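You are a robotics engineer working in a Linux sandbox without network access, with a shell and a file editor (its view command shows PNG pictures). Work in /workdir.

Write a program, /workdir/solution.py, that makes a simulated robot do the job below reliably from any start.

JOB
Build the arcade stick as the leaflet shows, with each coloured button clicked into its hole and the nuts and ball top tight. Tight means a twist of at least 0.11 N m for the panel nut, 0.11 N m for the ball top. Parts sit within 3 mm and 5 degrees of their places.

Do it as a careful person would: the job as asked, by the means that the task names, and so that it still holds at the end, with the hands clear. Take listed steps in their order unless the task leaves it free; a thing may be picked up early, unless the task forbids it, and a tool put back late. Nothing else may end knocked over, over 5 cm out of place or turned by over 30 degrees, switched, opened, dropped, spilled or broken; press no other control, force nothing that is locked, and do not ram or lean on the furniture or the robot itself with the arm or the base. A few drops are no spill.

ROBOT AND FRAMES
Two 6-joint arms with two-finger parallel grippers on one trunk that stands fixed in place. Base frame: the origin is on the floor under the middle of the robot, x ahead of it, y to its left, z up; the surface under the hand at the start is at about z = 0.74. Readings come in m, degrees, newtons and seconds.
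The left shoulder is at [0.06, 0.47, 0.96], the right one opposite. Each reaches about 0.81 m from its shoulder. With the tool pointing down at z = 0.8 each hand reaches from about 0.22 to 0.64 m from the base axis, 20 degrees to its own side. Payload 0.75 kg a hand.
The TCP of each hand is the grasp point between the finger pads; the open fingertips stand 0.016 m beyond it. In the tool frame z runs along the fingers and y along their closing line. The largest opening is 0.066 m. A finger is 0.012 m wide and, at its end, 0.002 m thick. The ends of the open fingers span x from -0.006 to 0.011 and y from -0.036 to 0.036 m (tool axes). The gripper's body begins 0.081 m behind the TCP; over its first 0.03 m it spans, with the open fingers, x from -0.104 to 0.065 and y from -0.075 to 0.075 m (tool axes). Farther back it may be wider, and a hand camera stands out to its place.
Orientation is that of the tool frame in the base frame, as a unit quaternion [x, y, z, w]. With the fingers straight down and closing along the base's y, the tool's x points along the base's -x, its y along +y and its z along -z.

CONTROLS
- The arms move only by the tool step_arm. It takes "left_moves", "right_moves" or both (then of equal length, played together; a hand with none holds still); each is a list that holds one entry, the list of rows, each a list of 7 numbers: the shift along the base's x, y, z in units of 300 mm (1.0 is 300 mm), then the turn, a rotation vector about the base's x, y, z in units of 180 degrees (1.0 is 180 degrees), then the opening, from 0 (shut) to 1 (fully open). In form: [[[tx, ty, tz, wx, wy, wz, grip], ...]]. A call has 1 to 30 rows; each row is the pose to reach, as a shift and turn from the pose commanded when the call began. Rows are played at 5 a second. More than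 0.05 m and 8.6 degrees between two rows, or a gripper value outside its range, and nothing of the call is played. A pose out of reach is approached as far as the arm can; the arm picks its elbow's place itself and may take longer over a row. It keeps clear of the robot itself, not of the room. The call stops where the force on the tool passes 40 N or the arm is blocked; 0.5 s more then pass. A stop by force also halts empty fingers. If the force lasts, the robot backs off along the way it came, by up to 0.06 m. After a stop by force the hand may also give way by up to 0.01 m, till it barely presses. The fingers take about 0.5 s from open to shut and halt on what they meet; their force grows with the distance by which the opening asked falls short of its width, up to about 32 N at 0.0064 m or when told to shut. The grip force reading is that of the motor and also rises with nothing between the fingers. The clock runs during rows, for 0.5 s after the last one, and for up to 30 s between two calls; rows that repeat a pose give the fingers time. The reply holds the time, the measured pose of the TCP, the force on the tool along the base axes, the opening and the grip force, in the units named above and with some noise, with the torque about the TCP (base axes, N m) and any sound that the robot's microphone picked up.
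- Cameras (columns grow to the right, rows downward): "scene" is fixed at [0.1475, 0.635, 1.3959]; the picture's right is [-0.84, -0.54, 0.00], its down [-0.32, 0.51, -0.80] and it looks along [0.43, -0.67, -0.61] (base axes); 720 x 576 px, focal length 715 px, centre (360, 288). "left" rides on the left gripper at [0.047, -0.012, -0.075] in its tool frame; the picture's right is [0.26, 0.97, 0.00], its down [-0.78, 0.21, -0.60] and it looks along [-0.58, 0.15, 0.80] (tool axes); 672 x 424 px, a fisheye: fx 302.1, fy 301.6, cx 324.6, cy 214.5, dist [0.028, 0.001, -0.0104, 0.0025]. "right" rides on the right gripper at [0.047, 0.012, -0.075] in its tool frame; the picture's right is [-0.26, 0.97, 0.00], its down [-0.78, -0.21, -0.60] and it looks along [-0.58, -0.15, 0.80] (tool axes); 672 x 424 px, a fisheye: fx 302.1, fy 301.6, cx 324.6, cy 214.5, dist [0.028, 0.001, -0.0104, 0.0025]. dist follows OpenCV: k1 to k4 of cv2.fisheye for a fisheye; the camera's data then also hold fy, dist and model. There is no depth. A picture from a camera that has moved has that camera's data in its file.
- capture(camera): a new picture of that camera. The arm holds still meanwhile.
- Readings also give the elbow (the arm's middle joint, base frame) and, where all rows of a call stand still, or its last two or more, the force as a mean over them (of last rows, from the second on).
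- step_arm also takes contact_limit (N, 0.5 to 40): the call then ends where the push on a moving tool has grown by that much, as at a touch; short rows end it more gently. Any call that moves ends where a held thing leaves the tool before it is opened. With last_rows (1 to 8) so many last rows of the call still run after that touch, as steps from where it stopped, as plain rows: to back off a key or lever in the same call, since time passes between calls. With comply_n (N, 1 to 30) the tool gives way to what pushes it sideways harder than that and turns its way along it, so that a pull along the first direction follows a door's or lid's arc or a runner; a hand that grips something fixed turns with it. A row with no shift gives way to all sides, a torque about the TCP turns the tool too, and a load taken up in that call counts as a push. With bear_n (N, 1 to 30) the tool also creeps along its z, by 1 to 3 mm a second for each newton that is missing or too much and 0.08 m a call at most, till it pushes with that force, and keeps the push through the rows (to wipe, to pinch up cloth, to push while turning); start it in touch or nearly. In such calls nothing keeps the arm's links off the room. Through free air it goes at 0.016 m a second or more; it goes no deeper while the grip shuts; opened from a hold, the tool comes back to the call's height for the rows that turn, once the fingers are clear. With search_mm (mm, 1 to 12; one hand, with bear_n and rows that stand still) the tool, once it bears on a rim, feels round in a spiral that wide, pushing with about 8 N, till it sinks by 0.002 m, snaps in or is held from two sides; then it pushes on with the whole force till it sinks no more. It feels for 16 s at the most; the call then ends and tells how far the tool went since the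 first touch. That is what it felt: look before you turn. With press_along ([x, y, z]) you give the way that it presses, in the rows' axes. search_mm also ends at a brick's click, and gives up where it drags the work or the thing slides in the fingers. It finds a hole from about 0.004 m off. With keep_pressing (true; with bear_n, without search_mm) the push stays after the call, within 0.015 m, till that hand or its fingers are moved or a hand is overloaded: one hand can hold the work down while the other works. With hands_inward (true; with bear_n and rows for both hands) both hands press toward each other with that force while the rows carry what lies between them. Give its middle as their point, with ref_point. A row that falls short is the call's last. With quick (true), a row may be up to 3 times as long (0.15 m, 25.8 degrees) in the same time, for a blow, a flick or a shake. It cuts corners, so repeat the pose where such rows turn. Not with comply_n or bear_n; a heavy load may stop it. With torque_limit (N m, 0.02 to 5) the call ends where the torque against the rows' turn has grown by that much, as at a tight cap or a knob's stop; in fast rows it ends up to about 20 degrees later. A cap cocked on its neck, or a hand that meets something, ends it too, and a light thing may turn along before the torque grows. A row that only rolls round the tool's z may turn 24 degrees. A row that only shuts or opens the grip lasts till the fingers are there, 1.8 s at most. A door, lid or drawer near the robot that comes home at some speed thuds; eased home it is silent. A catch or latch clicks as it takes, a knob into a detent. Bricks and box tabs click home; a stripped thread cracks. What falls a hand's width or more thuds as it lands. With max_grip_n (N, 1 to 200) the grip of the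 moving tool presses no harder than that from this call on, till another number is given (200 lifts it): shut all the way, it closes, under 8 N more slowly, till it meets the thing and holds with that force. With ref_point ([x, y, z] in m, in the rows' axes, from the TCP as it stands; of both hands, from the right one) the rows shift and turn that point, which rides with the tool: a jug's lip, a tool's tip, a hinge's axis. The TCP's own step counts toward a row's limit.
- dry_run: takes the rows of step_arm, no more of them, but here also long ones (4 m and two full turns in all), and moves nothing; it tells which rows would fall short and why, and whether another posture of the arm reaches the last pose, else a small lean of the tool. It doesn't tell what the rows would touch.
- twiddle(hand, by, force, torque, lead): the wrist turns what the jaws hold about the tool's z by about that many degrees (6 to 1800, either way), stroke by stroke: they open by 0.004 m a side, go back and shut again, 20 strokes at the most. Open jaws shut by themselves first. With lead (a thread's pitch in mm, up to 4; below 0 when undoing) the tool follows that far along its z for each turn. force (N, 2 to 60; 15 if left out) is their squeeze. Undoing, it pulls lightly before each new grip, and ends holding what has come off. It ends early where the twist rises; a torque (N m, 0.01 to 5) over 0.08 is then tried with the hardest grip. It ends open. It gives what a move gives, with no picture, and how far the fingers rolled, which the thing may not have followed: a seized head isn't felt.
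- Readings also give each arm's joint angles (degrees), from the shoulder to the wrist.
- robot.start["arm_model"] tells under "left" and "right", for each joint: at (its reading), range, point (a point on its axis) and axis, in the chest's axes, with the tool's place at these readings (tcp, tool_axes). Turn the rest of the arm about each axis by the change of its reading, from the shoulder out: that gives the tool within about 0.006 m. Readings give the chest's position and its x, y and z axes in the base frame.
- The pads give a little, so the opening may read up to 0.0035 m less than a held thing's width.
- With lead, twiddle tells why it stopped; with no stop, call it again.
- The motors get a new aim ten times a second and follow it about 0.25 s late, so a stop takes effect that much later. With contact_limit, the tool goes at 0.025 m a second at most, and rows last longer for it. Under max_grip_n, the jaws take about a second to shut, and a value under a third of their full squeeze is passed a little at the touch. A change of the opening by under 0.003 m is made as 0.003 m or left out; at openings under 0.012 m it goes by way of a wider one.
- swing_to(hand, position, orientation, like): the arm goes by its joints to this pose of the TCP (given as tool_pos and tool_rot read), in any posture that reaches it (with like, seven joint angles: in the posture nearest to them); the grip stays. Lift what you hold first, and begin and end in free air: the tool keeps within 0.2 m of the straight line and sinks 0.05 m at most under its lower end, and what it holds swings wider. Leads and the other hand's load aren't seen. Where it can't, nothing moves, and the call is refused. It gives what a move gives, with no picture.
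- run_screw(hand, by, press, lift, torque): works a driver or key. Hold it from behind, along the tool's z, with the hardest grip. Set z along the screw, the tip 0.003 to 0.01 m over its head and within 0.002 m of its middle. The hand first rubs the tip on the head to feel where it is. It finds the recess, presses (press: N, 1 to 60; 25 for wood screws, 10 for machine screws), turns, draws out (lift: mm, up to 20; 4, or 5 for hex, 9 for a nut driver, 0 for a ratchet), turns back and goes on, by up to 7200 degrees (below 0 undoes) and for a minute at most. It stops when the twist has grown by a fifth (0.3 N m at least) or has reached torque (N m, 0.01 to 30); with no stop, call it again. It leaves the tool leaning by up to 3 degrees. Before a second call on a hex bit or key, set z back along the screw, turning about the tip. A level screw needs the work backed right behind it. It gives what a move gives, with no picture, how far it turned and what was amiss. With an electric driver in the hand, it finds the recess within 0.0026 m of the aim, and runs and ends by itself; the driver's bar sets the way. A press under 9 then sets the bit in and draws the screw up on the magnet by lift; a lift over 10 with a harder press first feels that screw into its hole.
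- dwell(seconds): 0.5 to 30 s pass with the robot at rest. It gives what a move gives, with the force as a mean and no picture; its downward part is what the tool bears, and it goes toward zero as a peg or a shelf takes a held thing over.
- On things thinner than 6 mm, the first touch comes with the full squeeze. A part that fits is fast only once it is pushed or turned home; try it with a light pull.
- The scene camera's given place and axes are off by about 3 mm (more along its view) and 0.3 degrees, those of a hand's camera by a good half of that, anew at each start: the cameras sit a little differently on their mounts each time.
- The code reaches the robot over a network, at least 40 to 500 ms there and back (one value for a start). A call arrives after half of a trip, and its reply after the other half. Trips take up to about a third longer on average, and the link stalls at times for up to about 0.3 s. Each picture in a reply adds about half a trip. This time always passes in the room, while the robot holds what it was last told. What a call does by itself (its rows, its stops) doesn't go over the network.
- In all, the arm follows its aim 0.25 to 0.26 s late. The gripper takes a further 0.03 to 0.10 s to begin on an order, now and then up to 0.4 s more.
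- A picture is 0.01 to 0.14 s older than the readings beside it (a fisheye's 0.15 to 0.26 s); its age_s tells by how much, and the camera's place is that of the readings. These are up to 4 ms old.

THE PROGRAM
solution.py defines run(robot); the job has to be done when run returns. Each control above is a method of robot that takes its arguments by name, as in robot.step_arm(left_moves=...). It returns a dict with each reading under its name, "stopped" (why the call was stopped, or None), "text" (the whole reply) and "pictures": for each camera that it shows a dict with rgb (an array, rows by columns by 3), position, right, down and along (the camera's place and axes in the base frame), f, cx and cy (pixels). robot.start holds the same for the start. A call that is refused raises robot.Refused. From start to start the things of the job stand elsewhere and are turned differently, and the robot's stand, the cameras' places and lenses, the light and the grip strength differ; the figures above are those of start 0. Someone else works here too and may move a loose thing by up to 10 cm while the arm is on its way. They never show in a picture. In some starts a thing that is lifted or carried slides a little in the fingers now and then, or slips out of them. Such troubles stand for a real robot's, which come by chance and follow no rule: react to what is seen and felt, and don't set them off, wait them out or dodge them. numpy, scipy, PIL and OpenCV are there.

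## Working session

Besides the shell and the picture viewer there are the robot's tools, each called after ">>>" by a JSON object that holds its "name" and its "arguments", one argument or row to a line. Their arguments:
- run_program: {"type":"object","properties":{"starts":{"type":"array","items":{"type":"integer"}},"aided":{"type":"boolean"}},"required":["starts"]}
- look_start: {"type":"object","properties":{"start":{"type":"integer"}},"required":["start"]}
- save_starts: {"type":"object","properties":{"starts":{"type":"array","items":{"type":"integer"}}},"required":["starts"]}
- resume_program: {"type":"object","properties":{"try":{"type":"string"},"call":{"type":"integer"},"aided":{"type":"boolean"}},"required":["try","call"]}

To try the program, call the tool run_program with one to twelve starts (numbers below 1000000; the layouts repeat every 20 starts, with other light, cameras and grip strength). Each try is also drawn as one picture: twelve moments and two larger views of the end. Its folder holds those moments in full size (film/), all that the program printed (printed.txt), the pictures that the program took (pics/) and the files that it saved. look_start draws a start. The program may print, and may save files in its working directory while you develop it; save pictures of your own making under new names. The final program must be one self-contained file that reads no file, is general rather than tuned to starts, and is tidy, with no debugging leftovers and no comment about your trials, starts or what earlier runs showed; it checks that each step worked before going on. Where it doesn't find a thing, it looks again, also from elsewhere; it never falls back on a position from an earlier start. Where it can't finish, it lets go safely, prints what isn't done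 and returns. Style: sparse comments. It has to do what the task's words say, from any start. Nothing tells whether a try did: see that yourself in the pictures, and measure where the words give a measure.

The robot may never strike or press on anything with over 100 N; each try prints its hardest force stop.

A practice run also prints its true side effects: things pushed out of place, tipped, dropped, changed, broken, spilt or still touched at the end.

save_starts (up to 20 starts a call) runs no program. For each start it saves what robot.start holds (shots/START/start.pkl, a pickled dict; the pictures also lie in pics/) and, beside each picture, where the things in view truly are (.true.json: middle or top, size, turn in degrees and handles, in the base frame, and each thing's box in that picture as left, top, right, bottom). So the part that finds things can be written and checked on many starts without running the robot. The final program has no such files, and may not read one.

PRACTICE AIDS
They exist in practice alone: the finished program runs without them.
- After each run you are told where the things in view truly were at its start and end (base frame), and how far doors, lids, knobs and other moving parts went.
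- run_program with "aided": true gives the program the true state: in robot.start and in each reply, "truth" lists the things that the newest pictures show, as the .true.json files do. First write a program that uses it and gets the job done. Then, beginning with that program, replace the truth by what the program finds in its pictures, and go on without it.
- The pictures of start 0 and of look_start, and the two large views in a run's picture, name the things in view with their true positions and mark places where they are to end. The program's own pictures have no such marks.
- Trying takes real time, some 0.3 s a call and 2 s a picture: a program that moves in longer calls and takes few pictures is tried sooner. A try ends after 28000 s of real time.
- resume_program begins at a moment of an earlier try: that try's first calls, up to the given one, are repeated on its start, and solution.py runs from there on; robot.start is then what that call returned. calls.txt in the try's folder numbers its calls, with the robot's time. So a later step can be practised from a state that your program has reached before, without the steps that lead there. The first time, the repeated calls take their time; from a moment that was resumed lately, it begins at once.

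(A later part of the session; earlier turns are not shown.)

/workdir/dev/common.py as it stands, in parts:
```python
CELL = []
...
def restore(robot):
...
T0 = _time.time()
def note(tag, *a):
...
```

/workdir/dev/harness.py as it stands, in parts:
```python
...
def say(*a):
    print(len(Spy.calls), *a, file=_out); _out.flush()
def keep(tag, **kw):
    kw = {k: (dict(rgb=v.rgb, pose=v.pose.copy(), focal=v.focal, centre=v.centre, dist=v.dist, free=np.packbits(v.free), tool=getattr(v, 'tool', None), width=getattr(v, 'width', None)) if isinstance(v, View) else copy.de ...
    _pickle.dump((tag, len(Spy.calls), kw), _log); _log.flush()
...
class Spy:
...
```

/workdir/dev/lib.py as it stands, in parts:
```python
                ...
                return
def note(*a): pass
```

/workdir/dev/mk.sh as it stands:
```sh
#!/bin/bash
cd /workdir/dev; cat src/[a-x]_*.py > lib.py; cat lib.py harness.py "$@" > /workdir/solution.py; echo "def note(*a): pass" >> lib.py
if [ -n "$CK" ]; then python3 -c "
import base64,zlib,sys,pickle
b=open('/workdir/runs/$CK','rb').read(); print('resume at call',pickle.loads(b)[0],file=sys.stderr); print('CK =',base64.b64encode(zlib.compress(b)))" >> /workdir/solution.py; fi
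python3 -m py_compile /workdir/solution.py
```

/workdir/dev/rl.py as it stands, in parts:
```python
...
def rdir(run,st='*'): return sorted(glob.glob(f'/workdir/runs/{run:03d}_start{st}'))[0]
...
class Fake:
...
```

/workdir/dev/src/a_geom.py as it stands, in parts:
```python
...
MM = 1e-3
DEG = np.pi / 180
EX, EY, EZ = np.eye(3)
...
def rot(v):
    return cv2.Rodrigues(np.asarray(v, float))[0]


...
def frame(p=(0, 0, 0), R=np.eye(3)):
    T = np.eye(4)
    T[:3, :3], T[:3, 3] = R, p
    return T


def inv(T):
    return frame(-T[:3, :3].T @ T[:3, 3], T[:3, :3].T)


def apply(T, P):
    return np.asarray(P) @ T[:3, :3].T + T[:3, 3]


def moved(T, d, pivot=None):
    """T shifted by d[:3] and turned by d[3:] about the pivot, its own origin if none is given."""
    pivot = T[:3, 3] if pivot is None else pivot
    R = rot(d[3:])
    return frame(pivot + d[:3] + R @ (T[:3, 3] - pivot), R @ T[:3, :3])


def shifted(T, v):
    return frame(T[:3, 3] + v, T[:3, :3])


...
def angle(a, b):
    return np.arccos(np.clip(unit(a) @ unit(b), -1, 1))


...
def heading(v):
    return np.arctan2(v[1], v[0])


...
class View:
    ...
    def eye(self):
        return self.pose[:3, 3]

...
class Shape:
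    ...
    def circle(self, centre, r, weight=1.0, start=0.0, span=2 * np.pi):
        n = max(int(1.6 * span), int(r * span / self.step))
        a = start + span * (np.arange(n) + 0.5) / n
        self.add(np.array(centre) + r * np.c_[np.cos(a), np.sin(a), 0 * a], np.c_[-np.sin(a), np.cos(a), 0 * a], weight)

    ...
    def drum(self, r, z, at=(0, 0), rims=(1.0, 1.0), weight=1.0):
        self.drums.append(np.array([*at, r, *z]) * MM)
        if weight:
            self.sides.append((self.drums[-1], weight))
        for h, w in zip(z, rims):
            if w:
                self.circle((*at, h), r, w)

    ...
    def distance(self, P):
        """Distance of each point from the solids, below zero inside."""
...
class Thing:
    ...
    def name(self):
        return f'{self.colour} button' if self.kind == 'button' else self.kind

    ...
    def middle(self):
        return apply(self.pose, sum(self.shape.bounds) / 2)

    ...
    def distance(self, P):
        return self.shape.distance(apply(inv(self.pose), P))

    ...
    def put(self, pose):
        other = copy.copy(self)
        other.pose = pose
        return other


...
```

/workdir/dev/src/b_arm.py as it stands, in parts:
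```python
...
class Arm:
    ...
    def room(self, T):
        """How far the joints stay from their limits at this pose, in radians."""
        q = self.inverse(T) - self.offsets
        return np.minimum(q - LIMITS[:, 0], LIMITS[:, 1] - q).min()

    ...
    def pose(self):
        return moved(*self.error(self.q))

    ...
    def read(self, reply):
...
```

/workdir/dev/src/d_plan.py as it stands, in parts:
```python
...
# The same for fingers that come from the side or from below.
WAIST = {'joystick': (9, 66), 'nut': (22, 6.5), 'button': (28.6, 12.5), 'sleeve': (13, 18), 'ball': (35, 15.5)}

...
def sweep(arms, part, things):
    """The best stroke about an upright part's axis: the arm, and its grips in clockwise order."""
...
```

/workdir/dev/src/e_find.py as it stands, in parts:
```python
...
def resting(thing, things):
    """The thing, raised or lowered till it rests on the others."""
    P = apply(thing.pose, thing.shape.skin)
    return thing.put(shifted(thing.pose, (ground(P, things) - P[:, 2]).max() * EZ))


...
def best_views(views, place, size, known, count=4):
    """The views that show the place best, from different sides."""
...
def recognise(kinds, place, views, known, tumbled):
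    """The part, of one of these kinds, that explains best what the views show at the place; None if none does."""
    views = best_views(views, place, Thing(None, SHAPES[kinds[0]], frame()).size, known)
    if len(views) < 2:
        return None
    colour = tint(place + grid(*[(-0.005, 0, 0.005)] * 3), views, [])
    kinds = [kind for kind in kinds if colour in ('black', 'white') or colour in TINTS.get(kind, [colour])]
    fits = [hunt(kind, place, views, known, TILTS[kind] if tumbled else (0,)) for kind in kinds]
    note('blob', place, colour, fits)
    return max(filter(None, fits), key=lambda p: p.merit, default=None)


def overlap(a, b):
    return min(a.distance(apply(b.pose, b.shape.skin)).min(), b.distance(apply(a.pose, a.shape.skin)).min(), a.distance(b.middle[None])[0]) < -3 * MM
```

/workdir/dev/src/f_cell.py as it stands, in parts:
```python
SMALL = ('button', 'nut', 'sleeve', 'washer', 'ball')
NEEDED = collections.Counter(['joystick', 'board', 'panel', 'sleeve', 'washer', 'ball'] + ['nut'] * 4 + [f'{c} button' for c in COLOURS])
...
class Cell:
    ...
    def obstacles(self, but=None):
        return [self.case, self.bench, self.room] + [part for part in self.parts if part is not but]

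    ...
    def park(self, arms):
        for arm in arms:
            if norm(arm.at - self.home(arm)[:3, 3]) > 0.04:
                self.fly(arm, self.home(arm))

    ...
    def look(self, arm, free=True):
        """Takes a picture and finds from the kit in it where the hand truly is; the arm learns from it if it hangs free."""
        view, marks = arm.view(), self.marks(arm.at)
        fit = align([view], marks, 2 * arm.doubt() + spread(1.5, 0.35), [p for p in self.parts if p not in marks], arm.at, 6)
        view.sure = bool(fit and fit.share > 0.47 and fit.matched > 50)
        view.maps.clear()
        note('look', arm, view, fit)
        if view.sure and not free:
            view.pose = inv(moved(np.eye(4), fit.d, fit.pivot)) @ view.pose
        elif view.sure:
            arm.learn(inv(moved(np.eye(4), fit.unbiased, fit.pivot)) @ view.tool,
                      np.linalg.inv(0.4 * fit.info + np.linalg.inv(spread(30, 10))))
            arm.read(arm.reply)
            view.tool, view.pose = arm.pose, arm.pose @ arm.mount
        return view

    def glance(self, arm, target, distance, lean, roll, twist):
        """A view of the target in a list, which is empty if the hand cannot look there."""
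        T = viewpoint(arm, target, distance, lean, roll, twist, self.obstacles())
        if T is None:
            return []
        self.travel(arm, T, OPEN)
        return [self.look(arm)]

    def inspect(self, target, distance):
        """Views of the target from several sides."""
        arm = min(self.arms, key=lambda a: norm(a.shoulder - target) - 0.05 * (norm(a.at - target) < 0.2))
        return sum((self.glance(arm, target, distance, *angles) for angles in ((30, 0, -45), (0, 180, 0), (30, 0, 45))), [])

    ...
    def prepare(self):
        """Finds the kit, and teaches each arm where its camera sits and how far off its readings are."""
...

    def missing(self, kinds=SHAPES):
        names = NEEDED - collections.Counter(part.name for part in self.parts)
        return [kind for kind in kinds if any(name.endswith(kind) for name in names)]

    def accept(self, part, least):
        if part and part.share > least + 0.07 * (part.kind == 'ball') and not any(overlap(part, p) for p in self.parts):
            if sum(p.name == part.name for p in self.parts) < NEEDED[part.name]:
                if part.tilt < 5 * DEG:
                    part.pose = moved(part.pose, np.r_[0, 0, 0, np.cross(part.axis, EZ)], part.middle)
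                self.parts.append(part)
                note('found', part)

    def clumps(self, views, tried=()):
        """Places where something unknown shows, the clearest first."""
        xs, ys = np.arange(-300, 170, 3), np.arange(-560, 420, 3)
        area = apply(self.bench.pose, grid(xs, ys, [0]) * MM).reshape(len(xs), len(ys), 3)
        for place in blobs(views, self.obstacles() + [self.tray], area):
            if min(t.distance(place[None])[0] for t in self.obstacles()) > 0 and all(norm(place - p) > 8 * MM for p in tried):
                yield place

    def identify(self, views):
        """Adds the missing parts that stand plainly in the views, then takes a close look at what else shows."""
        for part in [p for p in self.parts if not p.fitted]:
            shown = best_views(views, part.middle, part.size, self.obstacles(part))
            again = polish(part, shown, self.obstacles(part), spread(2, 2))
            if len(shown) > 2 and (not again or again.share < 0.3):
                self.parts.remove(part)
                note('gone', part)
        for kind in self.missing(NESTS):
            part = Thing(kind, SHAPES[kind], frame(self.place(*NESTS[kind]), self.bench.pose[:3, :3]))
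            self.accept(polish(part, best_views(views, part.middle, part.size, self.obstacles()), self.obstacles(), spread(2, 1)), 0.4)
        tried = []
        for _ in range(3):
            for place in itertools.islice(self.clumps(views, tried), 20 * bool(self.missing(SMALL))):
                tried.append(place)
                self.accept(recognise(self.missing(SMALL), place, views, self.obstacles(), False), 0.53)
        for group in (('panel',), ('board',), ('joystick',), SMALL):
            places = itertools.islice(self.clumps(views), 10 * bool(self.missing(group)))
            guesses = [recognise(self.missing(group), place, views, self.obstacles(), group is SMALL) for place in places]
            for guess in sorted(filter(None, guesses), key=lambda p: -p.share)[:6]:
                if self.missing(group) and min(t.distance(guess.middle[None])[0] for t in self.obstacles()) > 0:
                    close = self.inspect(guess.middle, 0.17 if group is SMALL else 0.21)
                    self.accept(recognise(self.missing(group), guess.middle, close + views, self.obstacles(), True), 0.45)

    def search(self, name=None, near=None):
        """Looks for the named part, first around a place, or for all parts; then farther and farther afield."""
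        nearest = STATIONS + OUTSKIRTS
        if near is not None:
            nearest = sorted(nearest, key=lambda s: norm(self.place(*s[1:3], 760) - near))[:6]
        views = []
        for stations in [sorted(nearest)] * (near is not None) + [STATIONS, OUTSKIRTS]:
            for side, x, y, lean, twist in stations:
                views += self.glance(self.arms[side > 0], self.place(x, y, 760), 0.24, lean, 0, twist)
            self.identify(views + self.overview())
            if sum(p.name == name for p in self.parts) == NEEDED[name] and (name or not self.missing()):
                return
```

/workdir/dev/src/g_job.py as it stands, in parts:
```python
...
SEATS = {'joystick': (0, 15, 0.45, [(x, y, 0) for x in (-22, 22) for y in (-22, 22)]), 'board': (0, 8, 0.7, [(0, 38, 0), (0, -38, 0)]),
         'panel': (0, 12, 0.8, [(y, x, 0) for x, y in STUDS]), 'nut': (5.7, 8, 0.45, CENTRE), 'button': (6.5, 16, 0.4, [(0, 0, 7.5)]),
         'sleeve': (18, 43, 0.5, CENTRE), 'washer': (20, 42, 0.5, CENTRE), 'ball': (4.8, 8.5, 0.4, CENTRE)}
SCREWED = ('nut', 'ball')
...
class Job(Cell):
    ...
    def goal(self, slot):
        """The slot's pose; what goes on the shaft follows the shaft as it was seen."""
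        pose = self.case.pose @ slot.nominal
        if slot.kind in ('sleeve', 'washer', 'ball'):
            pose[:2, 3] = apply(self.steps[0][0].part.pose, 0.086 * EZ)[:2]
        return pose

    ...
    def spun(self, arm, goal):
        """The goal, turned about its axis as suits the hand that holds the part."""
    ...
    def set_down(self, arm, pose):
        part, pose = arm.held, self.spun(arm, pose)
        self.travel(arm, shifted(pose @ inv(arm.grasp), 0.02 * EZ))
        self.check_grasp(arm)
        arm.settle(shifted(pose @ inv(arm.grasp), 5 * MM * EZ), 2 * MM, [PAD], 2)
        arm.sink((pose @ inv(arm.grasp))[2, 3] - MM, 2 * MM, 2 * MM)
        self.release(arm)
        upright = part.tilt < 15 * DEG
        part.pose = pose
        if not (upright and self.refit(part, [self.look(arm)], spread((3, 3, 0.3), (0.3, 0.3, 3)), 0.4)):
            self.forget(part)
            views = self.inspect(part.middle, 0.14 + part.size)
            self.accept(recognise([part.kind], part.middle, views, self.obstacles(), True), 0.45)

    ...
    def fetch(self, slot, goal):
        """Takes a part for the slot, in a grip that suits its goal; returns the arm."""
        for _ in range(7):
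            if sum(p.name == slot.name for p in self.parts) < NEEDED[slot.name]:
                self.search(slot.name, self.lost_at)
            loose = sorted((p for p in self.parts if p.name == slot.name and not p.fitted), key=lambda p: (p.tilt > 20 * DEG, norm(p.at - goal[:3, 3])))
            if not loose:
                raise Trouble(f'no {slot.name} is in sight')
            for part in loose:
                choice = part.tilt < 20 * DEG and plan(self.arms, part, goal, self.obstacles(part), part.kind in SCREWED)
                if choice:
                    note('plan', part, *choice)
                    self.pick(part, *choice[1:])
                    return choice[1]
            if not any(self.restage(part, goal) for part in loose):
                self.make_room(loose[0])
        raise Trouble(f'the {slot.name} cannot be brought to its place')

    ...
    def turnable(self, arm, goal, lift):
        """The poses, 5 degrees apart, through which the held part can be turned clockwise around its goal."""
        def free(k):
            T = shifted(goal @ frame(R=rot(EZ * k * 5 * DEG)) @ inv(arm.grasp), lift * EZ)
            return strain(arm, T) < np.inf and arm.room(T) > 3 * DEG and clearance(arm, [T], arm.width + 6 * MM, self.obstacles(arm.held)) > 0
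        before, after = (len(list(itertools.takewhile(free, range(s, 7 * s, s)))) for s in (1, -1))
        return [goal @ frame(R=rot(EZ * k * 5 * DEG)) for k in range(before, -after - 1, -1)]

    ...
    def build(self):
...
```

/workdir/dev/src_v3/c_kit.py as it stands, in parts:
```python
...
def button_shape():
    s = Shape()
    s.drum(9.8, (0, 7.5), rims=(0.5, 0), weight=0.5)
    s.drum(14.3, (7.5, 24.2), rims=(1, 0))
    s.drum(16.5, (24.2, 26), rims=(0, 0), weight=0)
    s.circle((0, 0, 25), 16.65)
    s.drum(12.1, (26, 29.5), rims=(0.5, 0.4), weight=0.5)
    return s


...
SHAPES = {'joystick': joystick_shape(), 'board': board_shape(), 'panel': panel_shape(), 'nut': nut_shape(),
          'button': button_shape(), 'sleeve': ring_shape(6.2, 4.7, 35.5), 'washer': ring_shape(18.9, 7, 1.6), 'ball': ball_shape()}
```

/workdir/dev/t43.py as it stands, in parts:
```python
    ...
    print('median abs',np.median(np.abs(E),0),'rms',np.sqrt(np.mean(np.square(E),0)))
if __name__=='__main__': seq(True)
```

View /workdir/v/a.png

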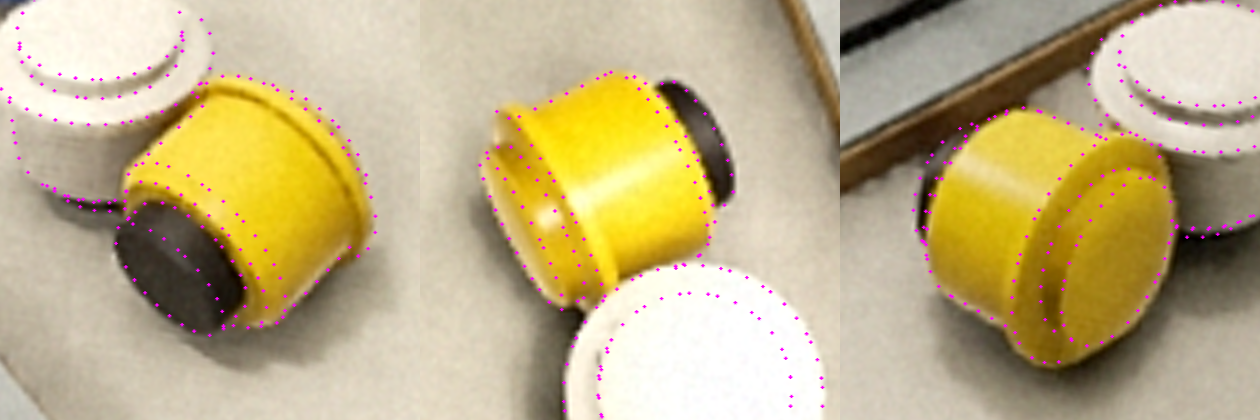

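```bash
cd /workdir/dev; python3 - <<'E'
s=open('src/c_kit.py').read()
s=s.replace("""    s.drum(9.8, (0, 7.5), rims=(0.5, 0), weight=0.5)
    s.drum(14.3, (7.5, 24.2), rims=(1, 0))
""","""    s.drum(9.9, (0.4, 5.7), rims=(0.7, 0), weight=0.7)
    s.circle((0, 0, 5.35), 9.9)
    s.drum(13, (5.7, 7.8), rims=(0.4, 0), weight=0)
    s.drum(14.55, (7.8, 24.2), rims=(0.6, 0))
""")
open('src/c_kit.py','w').write(s)
s=open('src/f_cell.py').read()
s=s.replace("fit.matched > 50","fit.matched > 35")
a=s.index("        tried = []\n"); b=s.index("    def search(")
s=s[:a]+'''        self.gather(views)
        for group in (('panel',), ('board',), ('joystick',), SMALL):
            places = itertools.islice(self.clumps(views), 10 * bool(self.missing(group)))
            guesses = [recognise(self.missing(group), place, views, self.obstacles(), group is SMALL) for place in places]
            for guess in sorted(filter(None, guesses), key=lambda p: -p.share)[:5]:
                if self.missing(group) and min(t.distance(guess.middle[None])[0] for t in self.obstacles()) > 0:
                    views = views + self.inspect(guess.middle, 0.17 if group is SMALL else 0.21)
                    if self.accept(recognise(self.missing(group), guess.middle, views, self.obstacles(), True), 0.42):
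                        self.gather(views)

    def gather(self, views):
        """Adds the small parts that stand upright; each one found makes its neighbours show better."""
        tried = []
        for _ in range(3):
            for place in itertools.islice(self.clumps(views, tried), 20 * bool(self.missing(SMALL))):
                tried.append(place)
                self.accept(recognise(self.missing(SMALL), place, views, self.obstacles(), False), 0.53)

'''+s[b:]
s=s.replace('''        if part and part.share > least + 0.07 * (part.kind == 'ball') and not any(overlap(part, p) for p in self.parts):
            if sum(p.name == part.name for p in self.parts) < NEEDED[part.name]:
                if part.tilt < 5 * DEG:
                    part.pose = moved(part.pose, np.r_[0, 0, 0, np.cross(part.axis, EZ)], part.middle)
                self.parts.append(part)
                note('found', part)
''','''        if not part or part.share < least + 0.07 * (part.kind == 'ball') or not self.lacks(part.name) or any(overlap(part, p) for p in self.parts):
            return False
        if part.tilt < 5 * DEG:
            part.pose = moved(part.pose, np.r_[0, 0, 0, np.cross(part.axis, EZ)], part.middle)
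        self.parts.append(part)
        note('found', part)
        return True
''')
s=s.replace('''    def missing(self, kinds=SHAPES):
        names = NEEDED - collections.Counter(part.name for part in self.parts)
        return [kind for kind in kinds if any(name.endswith(kind) for name in names)]
''','''    def lacks(self, name):
        return sum(part.name == name for part in self.parts) < NEEDED[name]

    def missing(self, kinds=SHAPES):
        return [kind for kind in kinds if any(name.endswith(kind) and self.lacks(name) for name in NEEDED)]
''')
s=s.replace("if sum(p.name == name for p in self.parts) == NEEDED[name] and (name or not self.missing()):","if not (self.lacks(name) if name else self.missing()):")
open('src/f_cell.py','w').write(s)
s=open('src/e_find.py').read()
s=s.replace("""    views = best_views(views, place, Thing(None, SHAPES[kinds[0]], frame()).size, known)
""","""    views = kinds and best_views(views, place, Thing(None, SHAPES[kinds[0]], frame()).size, known)
""")
open('src/e_find.py','w').write(s)
s=open('src/g_job.py').read()
s=s.replace("if sum(p.name == slot.name for p in self.parts) < NEEDED[slot.name]:","if self.lacks(slot.name):")
s=s.replace("'button': (6.5, 16, 0.4, [(0, 0, 7.5)])","'button': (6.5, 17, 0.5, [(0, 0, 7)])").replace("'button': (28.6, 12.5)","'button': (29, 12.5)")
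s=s.replace("0.14 + part.size)\n            self.accept(recognise([part.kind], part.middle, views, self.obstacles(), True), 0.45)","0.14 + part.size)\n            self.accept(recognise([part.kind], part.middle, views, self.obstacles(), True), 0.42)")
open('src/g_job.py','w').write(s)
E
sed -i "s/'button': (28.6, 12.5)/'button': (29, 12.5)/" src/d_plan.py
cat > s3.py <<'E'

def run(robot):
    robot = Spy(robot)
    if 'CK' in globals(): c = restore(robot)
    else:
        c = Job(robot); CELL.append(c); keep('truth', truth=robot.truth)
        c.prepare(); c.search()
        if LEAFLET:
            for lean, y in ((50, 55), (60, 45)): c.glance(c.left, c.place(170, y, 915), .19, lean, 0, 0)
    c.build(); c.park(c.arms)
    say('END', [s.name for st in c.steps for s in st if not s.done], 'clock', robot.clock, 'real %.0f cpu %.0f' % (_time.time() - T0, _time.process_time()))
LEAFLET = True
E
./mk.sh common.py s3.py
cat > dry.py <<'E'
# planning only: parts are moved by fiat
from rl import *
import sys,time,lib
def load(path,st):
    n,kit,case,arms,parts,slots,lost=pickle.load(open(path,'rb')); c=Dry(Fake(st))
    c.bench.pose=c.room.pose=c.tray.pose=kit; c.case.pose=case
    for a,s in zip(c.arms,arms): vars(a).update(s)
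    for p in parts: t=Thing(p['kind'],SHAPES[p['kind']],None); vars(t).update(p); c.parts.append(t)
    for s,(k,done) in zip([s for st in c.steps for s in st],slots): s.part,s.done=None if k is None else c.parts[k],done
    return c
class Dry(Job):
    def K(s,p): return (apply(inv(s.bench.pose),p)*1e3).round().astype(int)
    def pick(s,part,arm,grip):
        arm.held,arm.grasp,arm.width=part,inv(grip.pose),grip.width; T=part.pose@grip.pose
        s.out.append(f"{part.name[:3]}{s.K(part.middle)[:2]}t{part.tilt/DEG:.0f} {arm.name[0]}{angle(T[:3,2],-EZ)/DEG:.0f}")
    def set_down(s,arm,pose):
        p=arm.held; p.pose=s.spun(arm,pose); arm.held=None
        if p.tilt>45*DEG and p.kind=='button': p.pose=resting(p.put(frame(p.at,rot(EZ*heading(p.axis))@rot(EY*82*DEG))),[s.bench]).pose
    def search(s,*a): pass
    def fill(s,slot):
        s.out=[]; t=time.time(); lift=SEATS[slot.kind][0]*MM; goal=s.goal(slot)
        arm=s.fetch(slot,shifted(goal,lift*EZ)); g=shifted(s.spun(arm,shifted(goal,lift*EZ)),-lift*EZ); p=slot.part=arm.held
        if slot.kind in SCREWED: s.out.append(f"turn{len(s.turnable(arm,g,lift))}")
        p.pose=g; arm.held=None
        if slot.kind in SCREWED: a,run=sweep(s.arms,p,s.obstacles(p)); s.out.append(f"sweep {a.name[0]}{angle(run[0].pose[:3,2],-EZ)/DEG:.0f}x{len(run)*5-5}")
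        p.fitted=slot.done=True; print('  ',' > '.join(s.out),'%.0fs'%(time.time()-t) if time.time()-t>4 else '',end=';',flush=True)
if __name__=='__main__':
    for run,st in eval(sys.argv[1]):
        c=load(sorted(glob.glob(rdir(run,st)+'/ck_*.pkl'),key=lambda f:int(f.split('_')[-1][:-4]))[0],st); print('\n==',st)
        if st==4:
            for col,at,R in (('yellow',(-19,-366,755),rot(EZ*250*DEG)@rot(EY*82*DEG)),('white',(13,-366,755),np.eye(3))):
                c.parts.append(Thing('button',SHAPES['button'],frame(c.place(*at)-R@(0,0,.015),R),col))
        c.build()
E
export OMP_NUM_THREADS=1 OPENBLAS_NUM_THREADS=1; timeout 500 python3 dry.py "((31,17),)" > o1.txt 2>&1 & timeout 500 python3 dry.py "((31,4),)" > o2.txt 2>&1; wait; cat o1.txt o2.txt
```

```text
== 17
Traceback (most recent call last):
  File "/workdir/dev/dry.py", line 33, in <module>
    c.build()
    ~~~~~~~^^
  File "/workdir/dev/lib.py", line 1807, in build
    self.fill(slot)
    ~~~~~~~~~^^^^^^
  File "/workdir/dev/dry.py", line 22, in fill
    arm=s.fetch(slot,shifted(goal,lift*EZ)); g=shifted(s.spun(arm,shifted(goal,lift*EZ)),-lift*EZ); p=slot.part=arm.held
  File "/workdir/dev/lib.py", line 1611, in fetch
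    if not any(self.restage(part, goal) for part in loose):
           ~~~^^^^^^^^^^^^^^^^^^^^^^^^^^^^^^^^^^^^^^^^^^^^
  File "/workdir/dev/lib.py", line 1611, in <genexpr>
    if not any(self.restage(part, goal) for part in loose):
               ~~~~~~~~~~~~^^^^^^^^^^^^
  File "/workdir/dev/lib.py", line 1569, in restage
    lying = [rot(EZ * a * DEG) @ rot(EY * tilt) for a in range(0, 360, 45)] * (part.tilt > 45 * DEG)
            ~~~~~~~~~~~~~~~~~~~~~~~~~~~~~~~~~~~~~~~~~~~~~~~~~~~~~~~~~~~~~~~~^~~~~~~~~~~~~~~~~~~~~~~~
TypeError: can't multiply sequence by non-int of type 'numpy.bool'

== 4
   joy[-239   95]t13 l8 ;   boa[-150   90]t0 r15 ;   pan[-36 238]t0 l30 ;   nut[ -93 -148]t0 r5 > turn13 > sweep r0x180 ;   nut[-103 -199]t0 r25 > turn13 > sweep r25x80 ;   nut[-103 -306]t0 r40 > turn12 > sweep l0x180 ;Traceback (most recent call last):
  File "/workdir/dev/dry.py", line 33, in <module>
    c.build()
    ~~~~~~~^^
  File "/workdir/dev/lib.py", line 1807, in build
    self.fill(slot)
    ~~~~~~~~~^^^^^^
  File "/workdir/dev/dry.py", line 22, in fill
    arm=s.fetch(slot,shifted(goal,lift*EZ)); g=shifted(s.spun(arm,shifted(goal,lift*EZ)),-lift*EZ); p=slot.part=arm.held
  File "/workdir/dev/lib.py", line 1611, in fetch
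    if not any(self.restage(part, goal) for part in loose):
           ~~~^^^^^^^^^^^^^^^^^^^^^^^^^^^^^^^^^^^^^^^^^^^^
  File "/workdir/dev/lib.py", line 1611, in <genexpr>
    if not any(self.restage(part, goal) for part in loose):
               ~~~~~~~~~~~~^^^^^^^^^^^^
  File "/workdir/dev/lib.py", line 1569, in restage
    lying = [rot(EZ * a * DEG) @ rot(EY * tilt) for a in range(0, 360, 45)] * (part.tilt > 45 * DEG)
            ~~~~~~~~~~~~~~~~~~~~~~~~~~~~~~~~~~~~~~~~~~~~~~~~~~~~~~~~~~~~~~~~^~~~~~~~~~~~~~~~~~~~~~~~
TypeError: can't multiply sequence by non-int of type 'numpy.bool'
```

```bash
cd /workdir/dev; sed -i 's/for a in range(0, 360, 45)\] \* (part.tilt > 45 \* DEG)/for a in range(0, 360, 45) if part.tilt > 45 * DEG]/' src/g_job.py; ./mk.sh common.py s3.py; sed -i 's/^def note(\*a): pass/def note(*a): pass/' lib.py
export OMP_NUM_THREADS=1 OPENBLAS_NUM_THREADS=1; timeout 550 python3 dry.py "((31,17),)" > o1.txt 2>&1 & timeout 550 python3 dry.py "((31,4),)" > o2.txt 2>&1; wait; tail -n 12 o1.txt o2.txt
```

```text
==> o1.txt <==

== 17
   joy[-277  -29]t90 r45 > joy[-170  -40]t0 l10 7s;   boa[-149   90]t0 r15 ;   pan[-35 239]t0 l20 ;   nut[ -95 -187]t0 r0 > turn13 > sweep r0x180 ;   nut[ -90 -270]t0 r10 > turn9 > sweep r15x130 ;   nut[-150 -226]t0 r30 > turn13 > sweep l0x180 ;   nut[-146 -373]t0 r0 > nut[-145  -20]t0 l15 > turn13 > sweep l20x110 ;   blu[  63 -291]t0 r20 ;   red[ -41 -236]t0 r20 ;   yel[-121 -106]t0 r10 ;   whi[ -41 -182]t0 r5 ;   whi[ -77 -364]t0 r15 ;   yel[ -17 -351]t0 r10 ;   blu[  43 -365]t0 r5 ;   red[  11 -291]t0 r5 ;   sle[-172 -116]t0 l20 ;   was[-167 -165]t0 r30 ;   bal[-165 -298]t0 r35 > turn13 > sweep l15x140 ;
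==> o2.txt <==

== 4
   joy[-239   95]t13 l8 ;   boa[-150   90]t0 r15 ;   pan[-36 238]t0 l30 ;   nut[ -93 -148]t0 r5 > turn13 > sweep r0x180 ;   nut[-103 -199]t0 r25 > turn13 > sweep r25x80 ;   nut[-103 -306]t0 r40 > turn12 > sweep l0x180 ;   nut[-160 -299]t0 r0 > nut[-145  -20]t0 l25 > turn10 > sweep l30x70 ;   blu[  64 -182]t0 r30 ;   red[ -41 -237]t0 r30 ;   yel[  11 -182]t0 r25 ;   whi[-105 -260]t0 r15 ;   whi[  13 -366]t0 r25 ;   yel[ -19 -366]t82 r37 > yel[-145  -20]t0 r20 ;   blu[  71 -386]t178 r40 > blu[-120 -220]t82 r38 > blu[-145  -20]t0 r15 10s;   red[  11 -290]t0 r10 ;   sle[-142 -105]t0 l30 ;   was[-167 -165]t0 r40 ;   bal[-154 -367]t0 r45 > turn10 > sweep l30x110 ;
```

>>> {"name": "run_program", "arguments": {
  "starts": [2,17,4],
  "aided": true
}}

```text
start 2: the program crashed; ended at 1290 s after 505 calls; force stops 0; side effects: none; picture: runs/032_start2/film.png
truly, at the start (base frame, m): encoder board middle [0.35, 0.08, 0.766], turned -90.0 degrees; joystick unit middle [0.306, -0.05, 0.794], turned 67.0 degrees; top panel middle [0.465, 0.228, 0.765], turned 0.0 degrees; shaft sleeve middle [0.504, -0.152, 0.768], turned -178.0 degrees; dust washer middle [0.333, -0.175, 0.761], turned -90.0 degrees; panel nut middle [0.385, -0.175, 0.756], turned 0.0 degrees; panel nut middle [0.397, -0.241, 0.756], turned -33.0 degrees; panel nut middle [0.439, -0.336, 0.756], turned -9.0 degrees; panel nut middle [0.394, -0.303, 0.756], turned -156.0 degrees; blue arcade button middle [0.554, -0.368, 0.755], turned -128.0 degrees; red arcade button middle [0.497, -0.358, 0.755], turned -70.0 degrees; yellow arcade button middle [0.511, -0.246, 0.765], turned -90.0 degrees; white arcade button middle [0.563, -0.246, 0.765], turned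 -90.0 degrees; white arcade button middle [0.459, -0.192, 0.765], turned -90.0 degrees; yellow arcade button middle [0.511, -0.192, 0.765], turned -90.0 degrees; blue arcade button middle [0.563, -0.192, 0.765], turned -90.0 degrees
truly, at the end (base frame, m): joystick unit middle [0.5, 0.06, 0.801], turned 89.0 degrees; top panel middle [0.498, -0.011, 0.801], turned -91.0 degrees; shaft sleeve middle [0.504, -0.152, 0.768], turned -178.0 degrees; dust washer middle [0.333, -0.175, 0.761], turned -90.0 degrees; panel nut middle [0.431, -0.113, 0.815], turned 11.0 degrees; panel nut middle [0.397, -0.241, 0.756], turned -33.0 degrees; panel nut middle [0.439, -0.336, 0.756], turned -9.0 degrees; panel nut middle [0.394, -0.303, 0.756], turned -156.0 degrees; blue arcade button middle [0.554, -0.368, 0.755], turned -128.0 degrees; red arcade button middle [0.497, -0.358, 0.755], turned -70.0 degrees; yellow arcade button middle [0.511, -0.246, 0.765], turned -90.0 degrees; white arcade button middle [0.563, -0.246, 0.765], turned -90.0 degrees; white arcade button middle [0.459, -0.192, 0.765], turned -90.0 degrees; yellow arcade button middle [0.511, -0.192, 0.765], turned -90.0 degrees; blue arcade button middle [0.563, -0.192, 0.765], turned -90.0 degrees; red arcade button middle [0.419, -0.391, 0.755], turned -149.0 degrees
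the left hand did not get through: out of reach
the nut does not sit right
the right hand did not get through: stopped in row 3 (right hand): the held thing left the tool; the commanded pose is now the measured one
Traceback (most recent call last):
  File "solution.py", line 1895, in run
    c.build(); c.park(c.arms)
    ~~~~~~~^^
  File "solution.py", line 1805, in build
    note('SLOT', self, slot)
    ~~~~^^^^^^^^^^^^^^^^^^^^
  File "solution.py", line 1884, in note
    _pickle.dump(state(a[0]), open(f'ck_{len(Spy.calls)}.pkl', 'wb'))
                 ~~~~~^^^^^^
  File "solution.py", line 1847, in state
    slots = [(c.parts.index(s.part) if s.part else None, s.done) for st in c.steps for s in st]
              ~~~~~~~~~~~~~^^^^^^^^
ValueError: <<run_path>.Thing object at 0x7fb2441717f0> is not in list

start 17: the program ran to its end; ended at 476 s after 165 calls; force stops 0; side effects: none; picture: runs/032_start17/film.png
truly, at the start (base frame, m): encoder board middle [0.35, 0.08, 0.766], turned -90.0 degrees; joystick unit middle [0.224, -0.04, 0.762], turned -94.0 degrees; top panel middle [0.465, 0.228, 0.765], turned 0.0 degrees; shaft sleeve middle [0.328, -0.126, 0.768], turned 160.0 degrees; dust washer middle [0.333, -0.175, 0.761], turned -90.0 degrees; panel nut middle [0.354, -0.382, 0.746], turned -22.0 degrees; panel nut middle [0.405, -0.197, 0.756], turned -7.0 degrees; panel nut middle [0.41, -0.28, 0.756], turned -21.0 degrees; panel nut middle [0.35, -0.236, 0.756], turned -8.0 degrees; blue arcade button middle [0.563, -0.3, 0.765], turned -90.0 degrees; red arcade button middle [0.459, -0.246, 0.765], turned -90.0 degrees; yellow arcade button middle [0.483, -0.36, 0.755], turned -16.0 degrees; white arcade button middle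 [0.422, -0.373, 0.755], turned -103.0 degrees; white arcade button middle [0.459, -0.192, 0.765], turned -90.0 degrees; yellow arcade button middle [0.379, -0.116, 0.765], turned 20.0 degrees; blue arcade button middle [0.542, -0.374, 0.755], turned 43.0 degrees
truly, at the end (base frame, m): encoder board middle [0.35, 0.08, 0.766], turned -90.0 degrees; joystick unit middle [0.224, -0.04, 0.762], turned -94.0 degrees; top panel middle [0.465, 0.228, 0.765], turned 0.0 degrees; shaft sleeve middle [0.328, -0.126, 0.768], turned 160.0 degrees; dust washer middle [0.333, -0.175, 0.761], turned -90.0 degrees; panel nut middle [0.354, -0.382, 0.746], turned -22.0 degrees; panel nut middle [0.405, -0.197, 0.756], turned -7.0 degrees; panel nut middle [0.41, -0.28, 0.756], turned -21.0 degrees; panel nut middle [0.35, -0.236, 0.756], turned -8.0 degrees; blue arcade button middle [0.563, -0.3, 0.765], turned -90.0 degrees; red arcade button middle [0.459, -0.246, 0.765], turned -90.0 degrees; yellow arcade button middle [0.483, -0.36, 0.755], turned -16.0 degrees; white arcade button middle [0.422, -0.373, 0.755], turned -103.0 degrees; white arcade button middle [0.459, -0.192, 0.765], turned -90.0 degrees; yellow arcade button middle [0.379, -0.116, 0.765], turned 20.0 degrees; blue arcade button middle [0.542, -0.374, 0.755], turned 43.0 degrees
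the right hand did not get through: out of reach
the right hand did not get through: out of reach
the right hand did not get through: out of reach
the right hand did not get through: out of reach
the right hand did not get through: out of reach
the right hand did not get through: out of reach

start 4: the program ran to its end; ended at 1563 s after 634 calls; force stops 0; side effects: none; picture: runs/032_start4/film.png
truly, at the start (base frame, m): encoder board middle [0.4, 0.08, 0.766], turned -90.0 degrees; joystick unit middle [0.311, 0.085, 0.788], turned 103.0 degrees; top panel middle [0.515, 0.228, 0.765], turned 0.0 degrees; shaft sleeve middle [0.408, -0.115, 0.768], turned -48.0 degrees; dust washer middle [0.383, -0.175, 0.761], turned -90.0 degrees; panel nut middle [0.457, -0.158, 0.756], turned -86.0 degrees; panel nut middle [0.447, -0.209, 0.756], turned -90.0 degrees; panel nut middle [0.39, -0.309, 0.756], turned -171.0 degrees; panel nut middle [0.447, -0.315, 0.756], turned -90.0 degrees; blue arcade button middle [0.62, -0.396, 0.755], turned -33.0 degrees; red arcade button middle [0.509, -0.246, 0.765], turned -90.0 degrees; yellow arcade button middle [0.531, -0.376, 0.755], turned 159.0 degrees; white arcade button middle [0.563, -0.376, 0.755], turned -67.0 degrees; white arcade button middle [0.445, -0.27, 0.765], turned -157.0 degrees; yellow arcade button middle [0.561, -0.192, 0.765], turned -90.0 degrees; blue arcade button middle [0.613, -0.192, 0.765], turned -90.0 degrees
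truly, at the end (base frame, m): encoder board middle [0.486, -0.021, 0.77], turned -80.0 degrees; joystick unit middle [0.517, 0.087, 0.801], turned -80.0 degrees; top panel middle [0.511, -0.028, 0.823], turned -111.0 degrees; shaft sleeve middle [0.408, -0.115, 0.768], turned -48.0 degrees; dust washer middle [0.383, -0.175, 0.761], turned -90.0 degrees; panel nut middle [0.457, -0.158, 0.756], turned -86.0 degrees; panel nut middle [0.447, -0.209, 0.756], turned -90.0 degrees; panel nut middle [0.39, -0.309, 0.756], turned -171.0 degrees; panel nut middle [0.447, -0.315, 0.756], turned -90.0 degrees; blue arcade button middle [0.62, -0.396, 0.755], turned -33.0 degrees; red arcade button middle [0.509, -0.246, 0.765], turned -90.0 degrees; yellow arcade button middle [0.531, -0.376, 0.755], turned 159.0 degrees; white arcade button middle [0.563, -0.376, 0.755], turned -67.0 degrees; white arcade button middle [0.445, -0.27, 0.765], turned -157.0 degrees; yellow arcade button middle [0.561, -0.192, 0.765], turned -90.0 degrees; blue arcade button middle [0.613, -0.192, 0.765], turned -90.0 degrees
the left hand did not get through: stopped in row 6 (left hand): the held thing left the tool; the commanded pose is now the measured one
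the panel is not in the fingers as expected
the left hand did not get through: stopped in row 6 (left hand): the held thing left the tool; the commanded pose is now the measured one
the left hand did not get through: stopped in row 4 (left hand): the held thing left the tool; the commanded pose is now the measured one
the left hand did not get through: stopped in row 6 (left hand): the held thing left the tool; the commanded pose is now the measured one
the fingers missed the panel
```

```bash
cd /workdir/dev; cat > f.sh <<'E'
#!/bin/bash
# f.sh run start from to [pattern to drop]
awk -v a=${3:-0} -v b=${4:-99999} '$1>=a && $1<=b' /workdir/runs/$(printf %03d $1)_start$2/out.txt | grep -vE "${5:-blob|found}" | sed -E 's/ sd \[[^]]*\]//; s/ +/ /g; s/\[ /[/g; s/ \]/]/g' | cut -c1-${W:-170}
E
chmod +x f.sh; grep -E "SLOT|TROUBLE|PLAN|STAGE|>>" /workdir/runs/032_start4/out.txt | cut -c1-190 | head -30; echo; grep -E "SLOT|TROUBLE|PLAN|STAGE|>>" /workdir/runs/032_start2/out.txt | cut -c1-220;  ./f.sh 32 17 150 157 | cut -c1-400 | head -8; grep -m1 ">>" /workdir/runs/032_start17/out.txt
```

```text
245 SLOT joystick [ 2. 70.] clock 624.8 real 342 cpu 117
245 PLAN joystick [-239.3   95.5  788.8] t13 s0.62 left cost 0.45 lean 20
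316 SLOT board [-48. -30.] clock 746.8 real 418 cpu 120
316 PLAN board [-149.7   90.3  766. ] t0 s0.66 right cost 0.73 lean 15
347 SLOT panel [0. 0.] clock 803.1 real 452 cpu 122
347 PLAN panel [-35.4 237.8 765.3] t0 s0.77 left cost 1.09 lean 30
364    >> step_arm stopped in row 6 (left hand): the held thing left the tool; the commanded pose is now the measured one []
364 TROUBLE the left hand did not get through: stopped in row 6 (left hand): the held thing left the tool; the commanded pose is now the measured one
366 SLOT panel [0. 0.] clock 844.4 real 479 cpu 123
400 PLAN panel [-54.   34.7 807.2] t0 s0.75 left cost 0.96 lean 30
417 TROUBLE the panel is not in the fingers as expected
419 SLOT panel [0. 0.] clock 985.8 real 587 cpu 170
452 PLAN panel [ -2.8  -9.3 825.3] t12 s0.74 left cost 1.42 lean 45
472    >> step_arm stopped in row 6 (left hand): the held thing left the tool; the commanded pose is now the measured one []
472 TROUBLE the left hand did not get through: stopped in row 6 (left hand): the held thing left the tool; the commanded pose is now the measured one
474 SLOT panel [0. 0.] clock 1130.8 real 677 cpu 207
508 PLAN panel [-16.9 -18.6 821.1] t13 s0.78 left cost 1.36 lean 45
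529    >> step_arm stopped in row 4 (left hand): the held thing left the tool; the commanded pose is now the measured one []
529 TROUBLE the left hand did not get through: stopped in row 4 (left hand): the held thing left the tool; the commanded pose is now the measured one
531 SLOT panel [0. 0.] clock 1277.7 real 769 cpu 248
565 PLAN panel [-24.6 -17.5 821.9] t13 s0.77 left cost 1.30 lean 45
583    >> step_arm stopped in row 6 (left hand): the held thing left the tool; the commanded pose is now the measured one []
583 TROUBLE the left hand did not get through: stopped in row 6 (left hand): the held thing left the tool; the commanded pose is now the measured one
585 SLOT panel [0. 0.] clock 1422.1 real 862 cpu 290
619 PLAN panel [-39.4 -18.6 822.7] t14 s0.85 left cost 1.21 lean 40
632 TROUBLE the fingers missed the panel

242 SLOT joystick [ 2. 70.] clock 709.0 real 385 cpu 142
242 PLAN joystick [-193.6  -40.   794.7] t0 s0.50 left cost 0.21 lean 10
334 SLOT board [-48. -30.] clock 893.1 real 507 cpu 146
334 PLAN board [-149.4   90.   765.6] t0 s0.63 right cost 0.48 lean 15
361 SLOT panel [0. 0.] clock 948.4 real 540 cpu 148
361 PLAN panel [-34.5 238.  766.1] t0 s0.54 left cost 0.69 lean 25
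396 TROUBLE the left hand did not get through: out of reach
398 SLOT panel [0. 0.] clock 1032.3 real 604 cpu 150
432 PLAN panel [ -2.    1.6 811.2] t0 s0.60 left cost 0.67 lean 25
463 SLOT nut [ -64. -104.] clock 1205.0 real 712 cpu 186
463 PLAN nut [-115.2 -164.8  756.6] t0 s0.52 right cost 0.04 lean 0
492 TROUBLE the nut does not sit right
492 SLOT nut [  64. -104.] clock 1265.2 real 751 cpu 188
492 PLAN nut [ -63.8 -105.1  817.9] t0 s0.83 right cost 0.27 lean 15
503    >> step_arm stopped in row 3 (right hand): the held thing left the tool; the commanded pose is now the measured one []
503 TROUBLE the right hand did not get through: stopped in row 3 (right hand): the held thing left the tool; the commanded pose is now the measured one
505 SLOT nut [-64. 104.] clock 1290.0 real 766 cpu 189
152 TROUBLE the right hand did not get through: out of reach
152 SLOT joystick [2. 70.] clock 428.8 real 219 cpu 62
152 STAGE joystick [-276.7 -29.3 761.5] t90 s0.53 right lean 45 -> joystick [-170. -40. 793.4] t0 s0.53
155 TROUBLE the right hand did not get through: out of reach
155 SLOT joystick [2. 70.] clock 440.5 real 231 cpu 68
155 STAGE joystick [-276.7 -29.3 761.5] t90 s0.53 right lean 45 -> joystick [-170. -40. 793.4] t0 s0.53
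```

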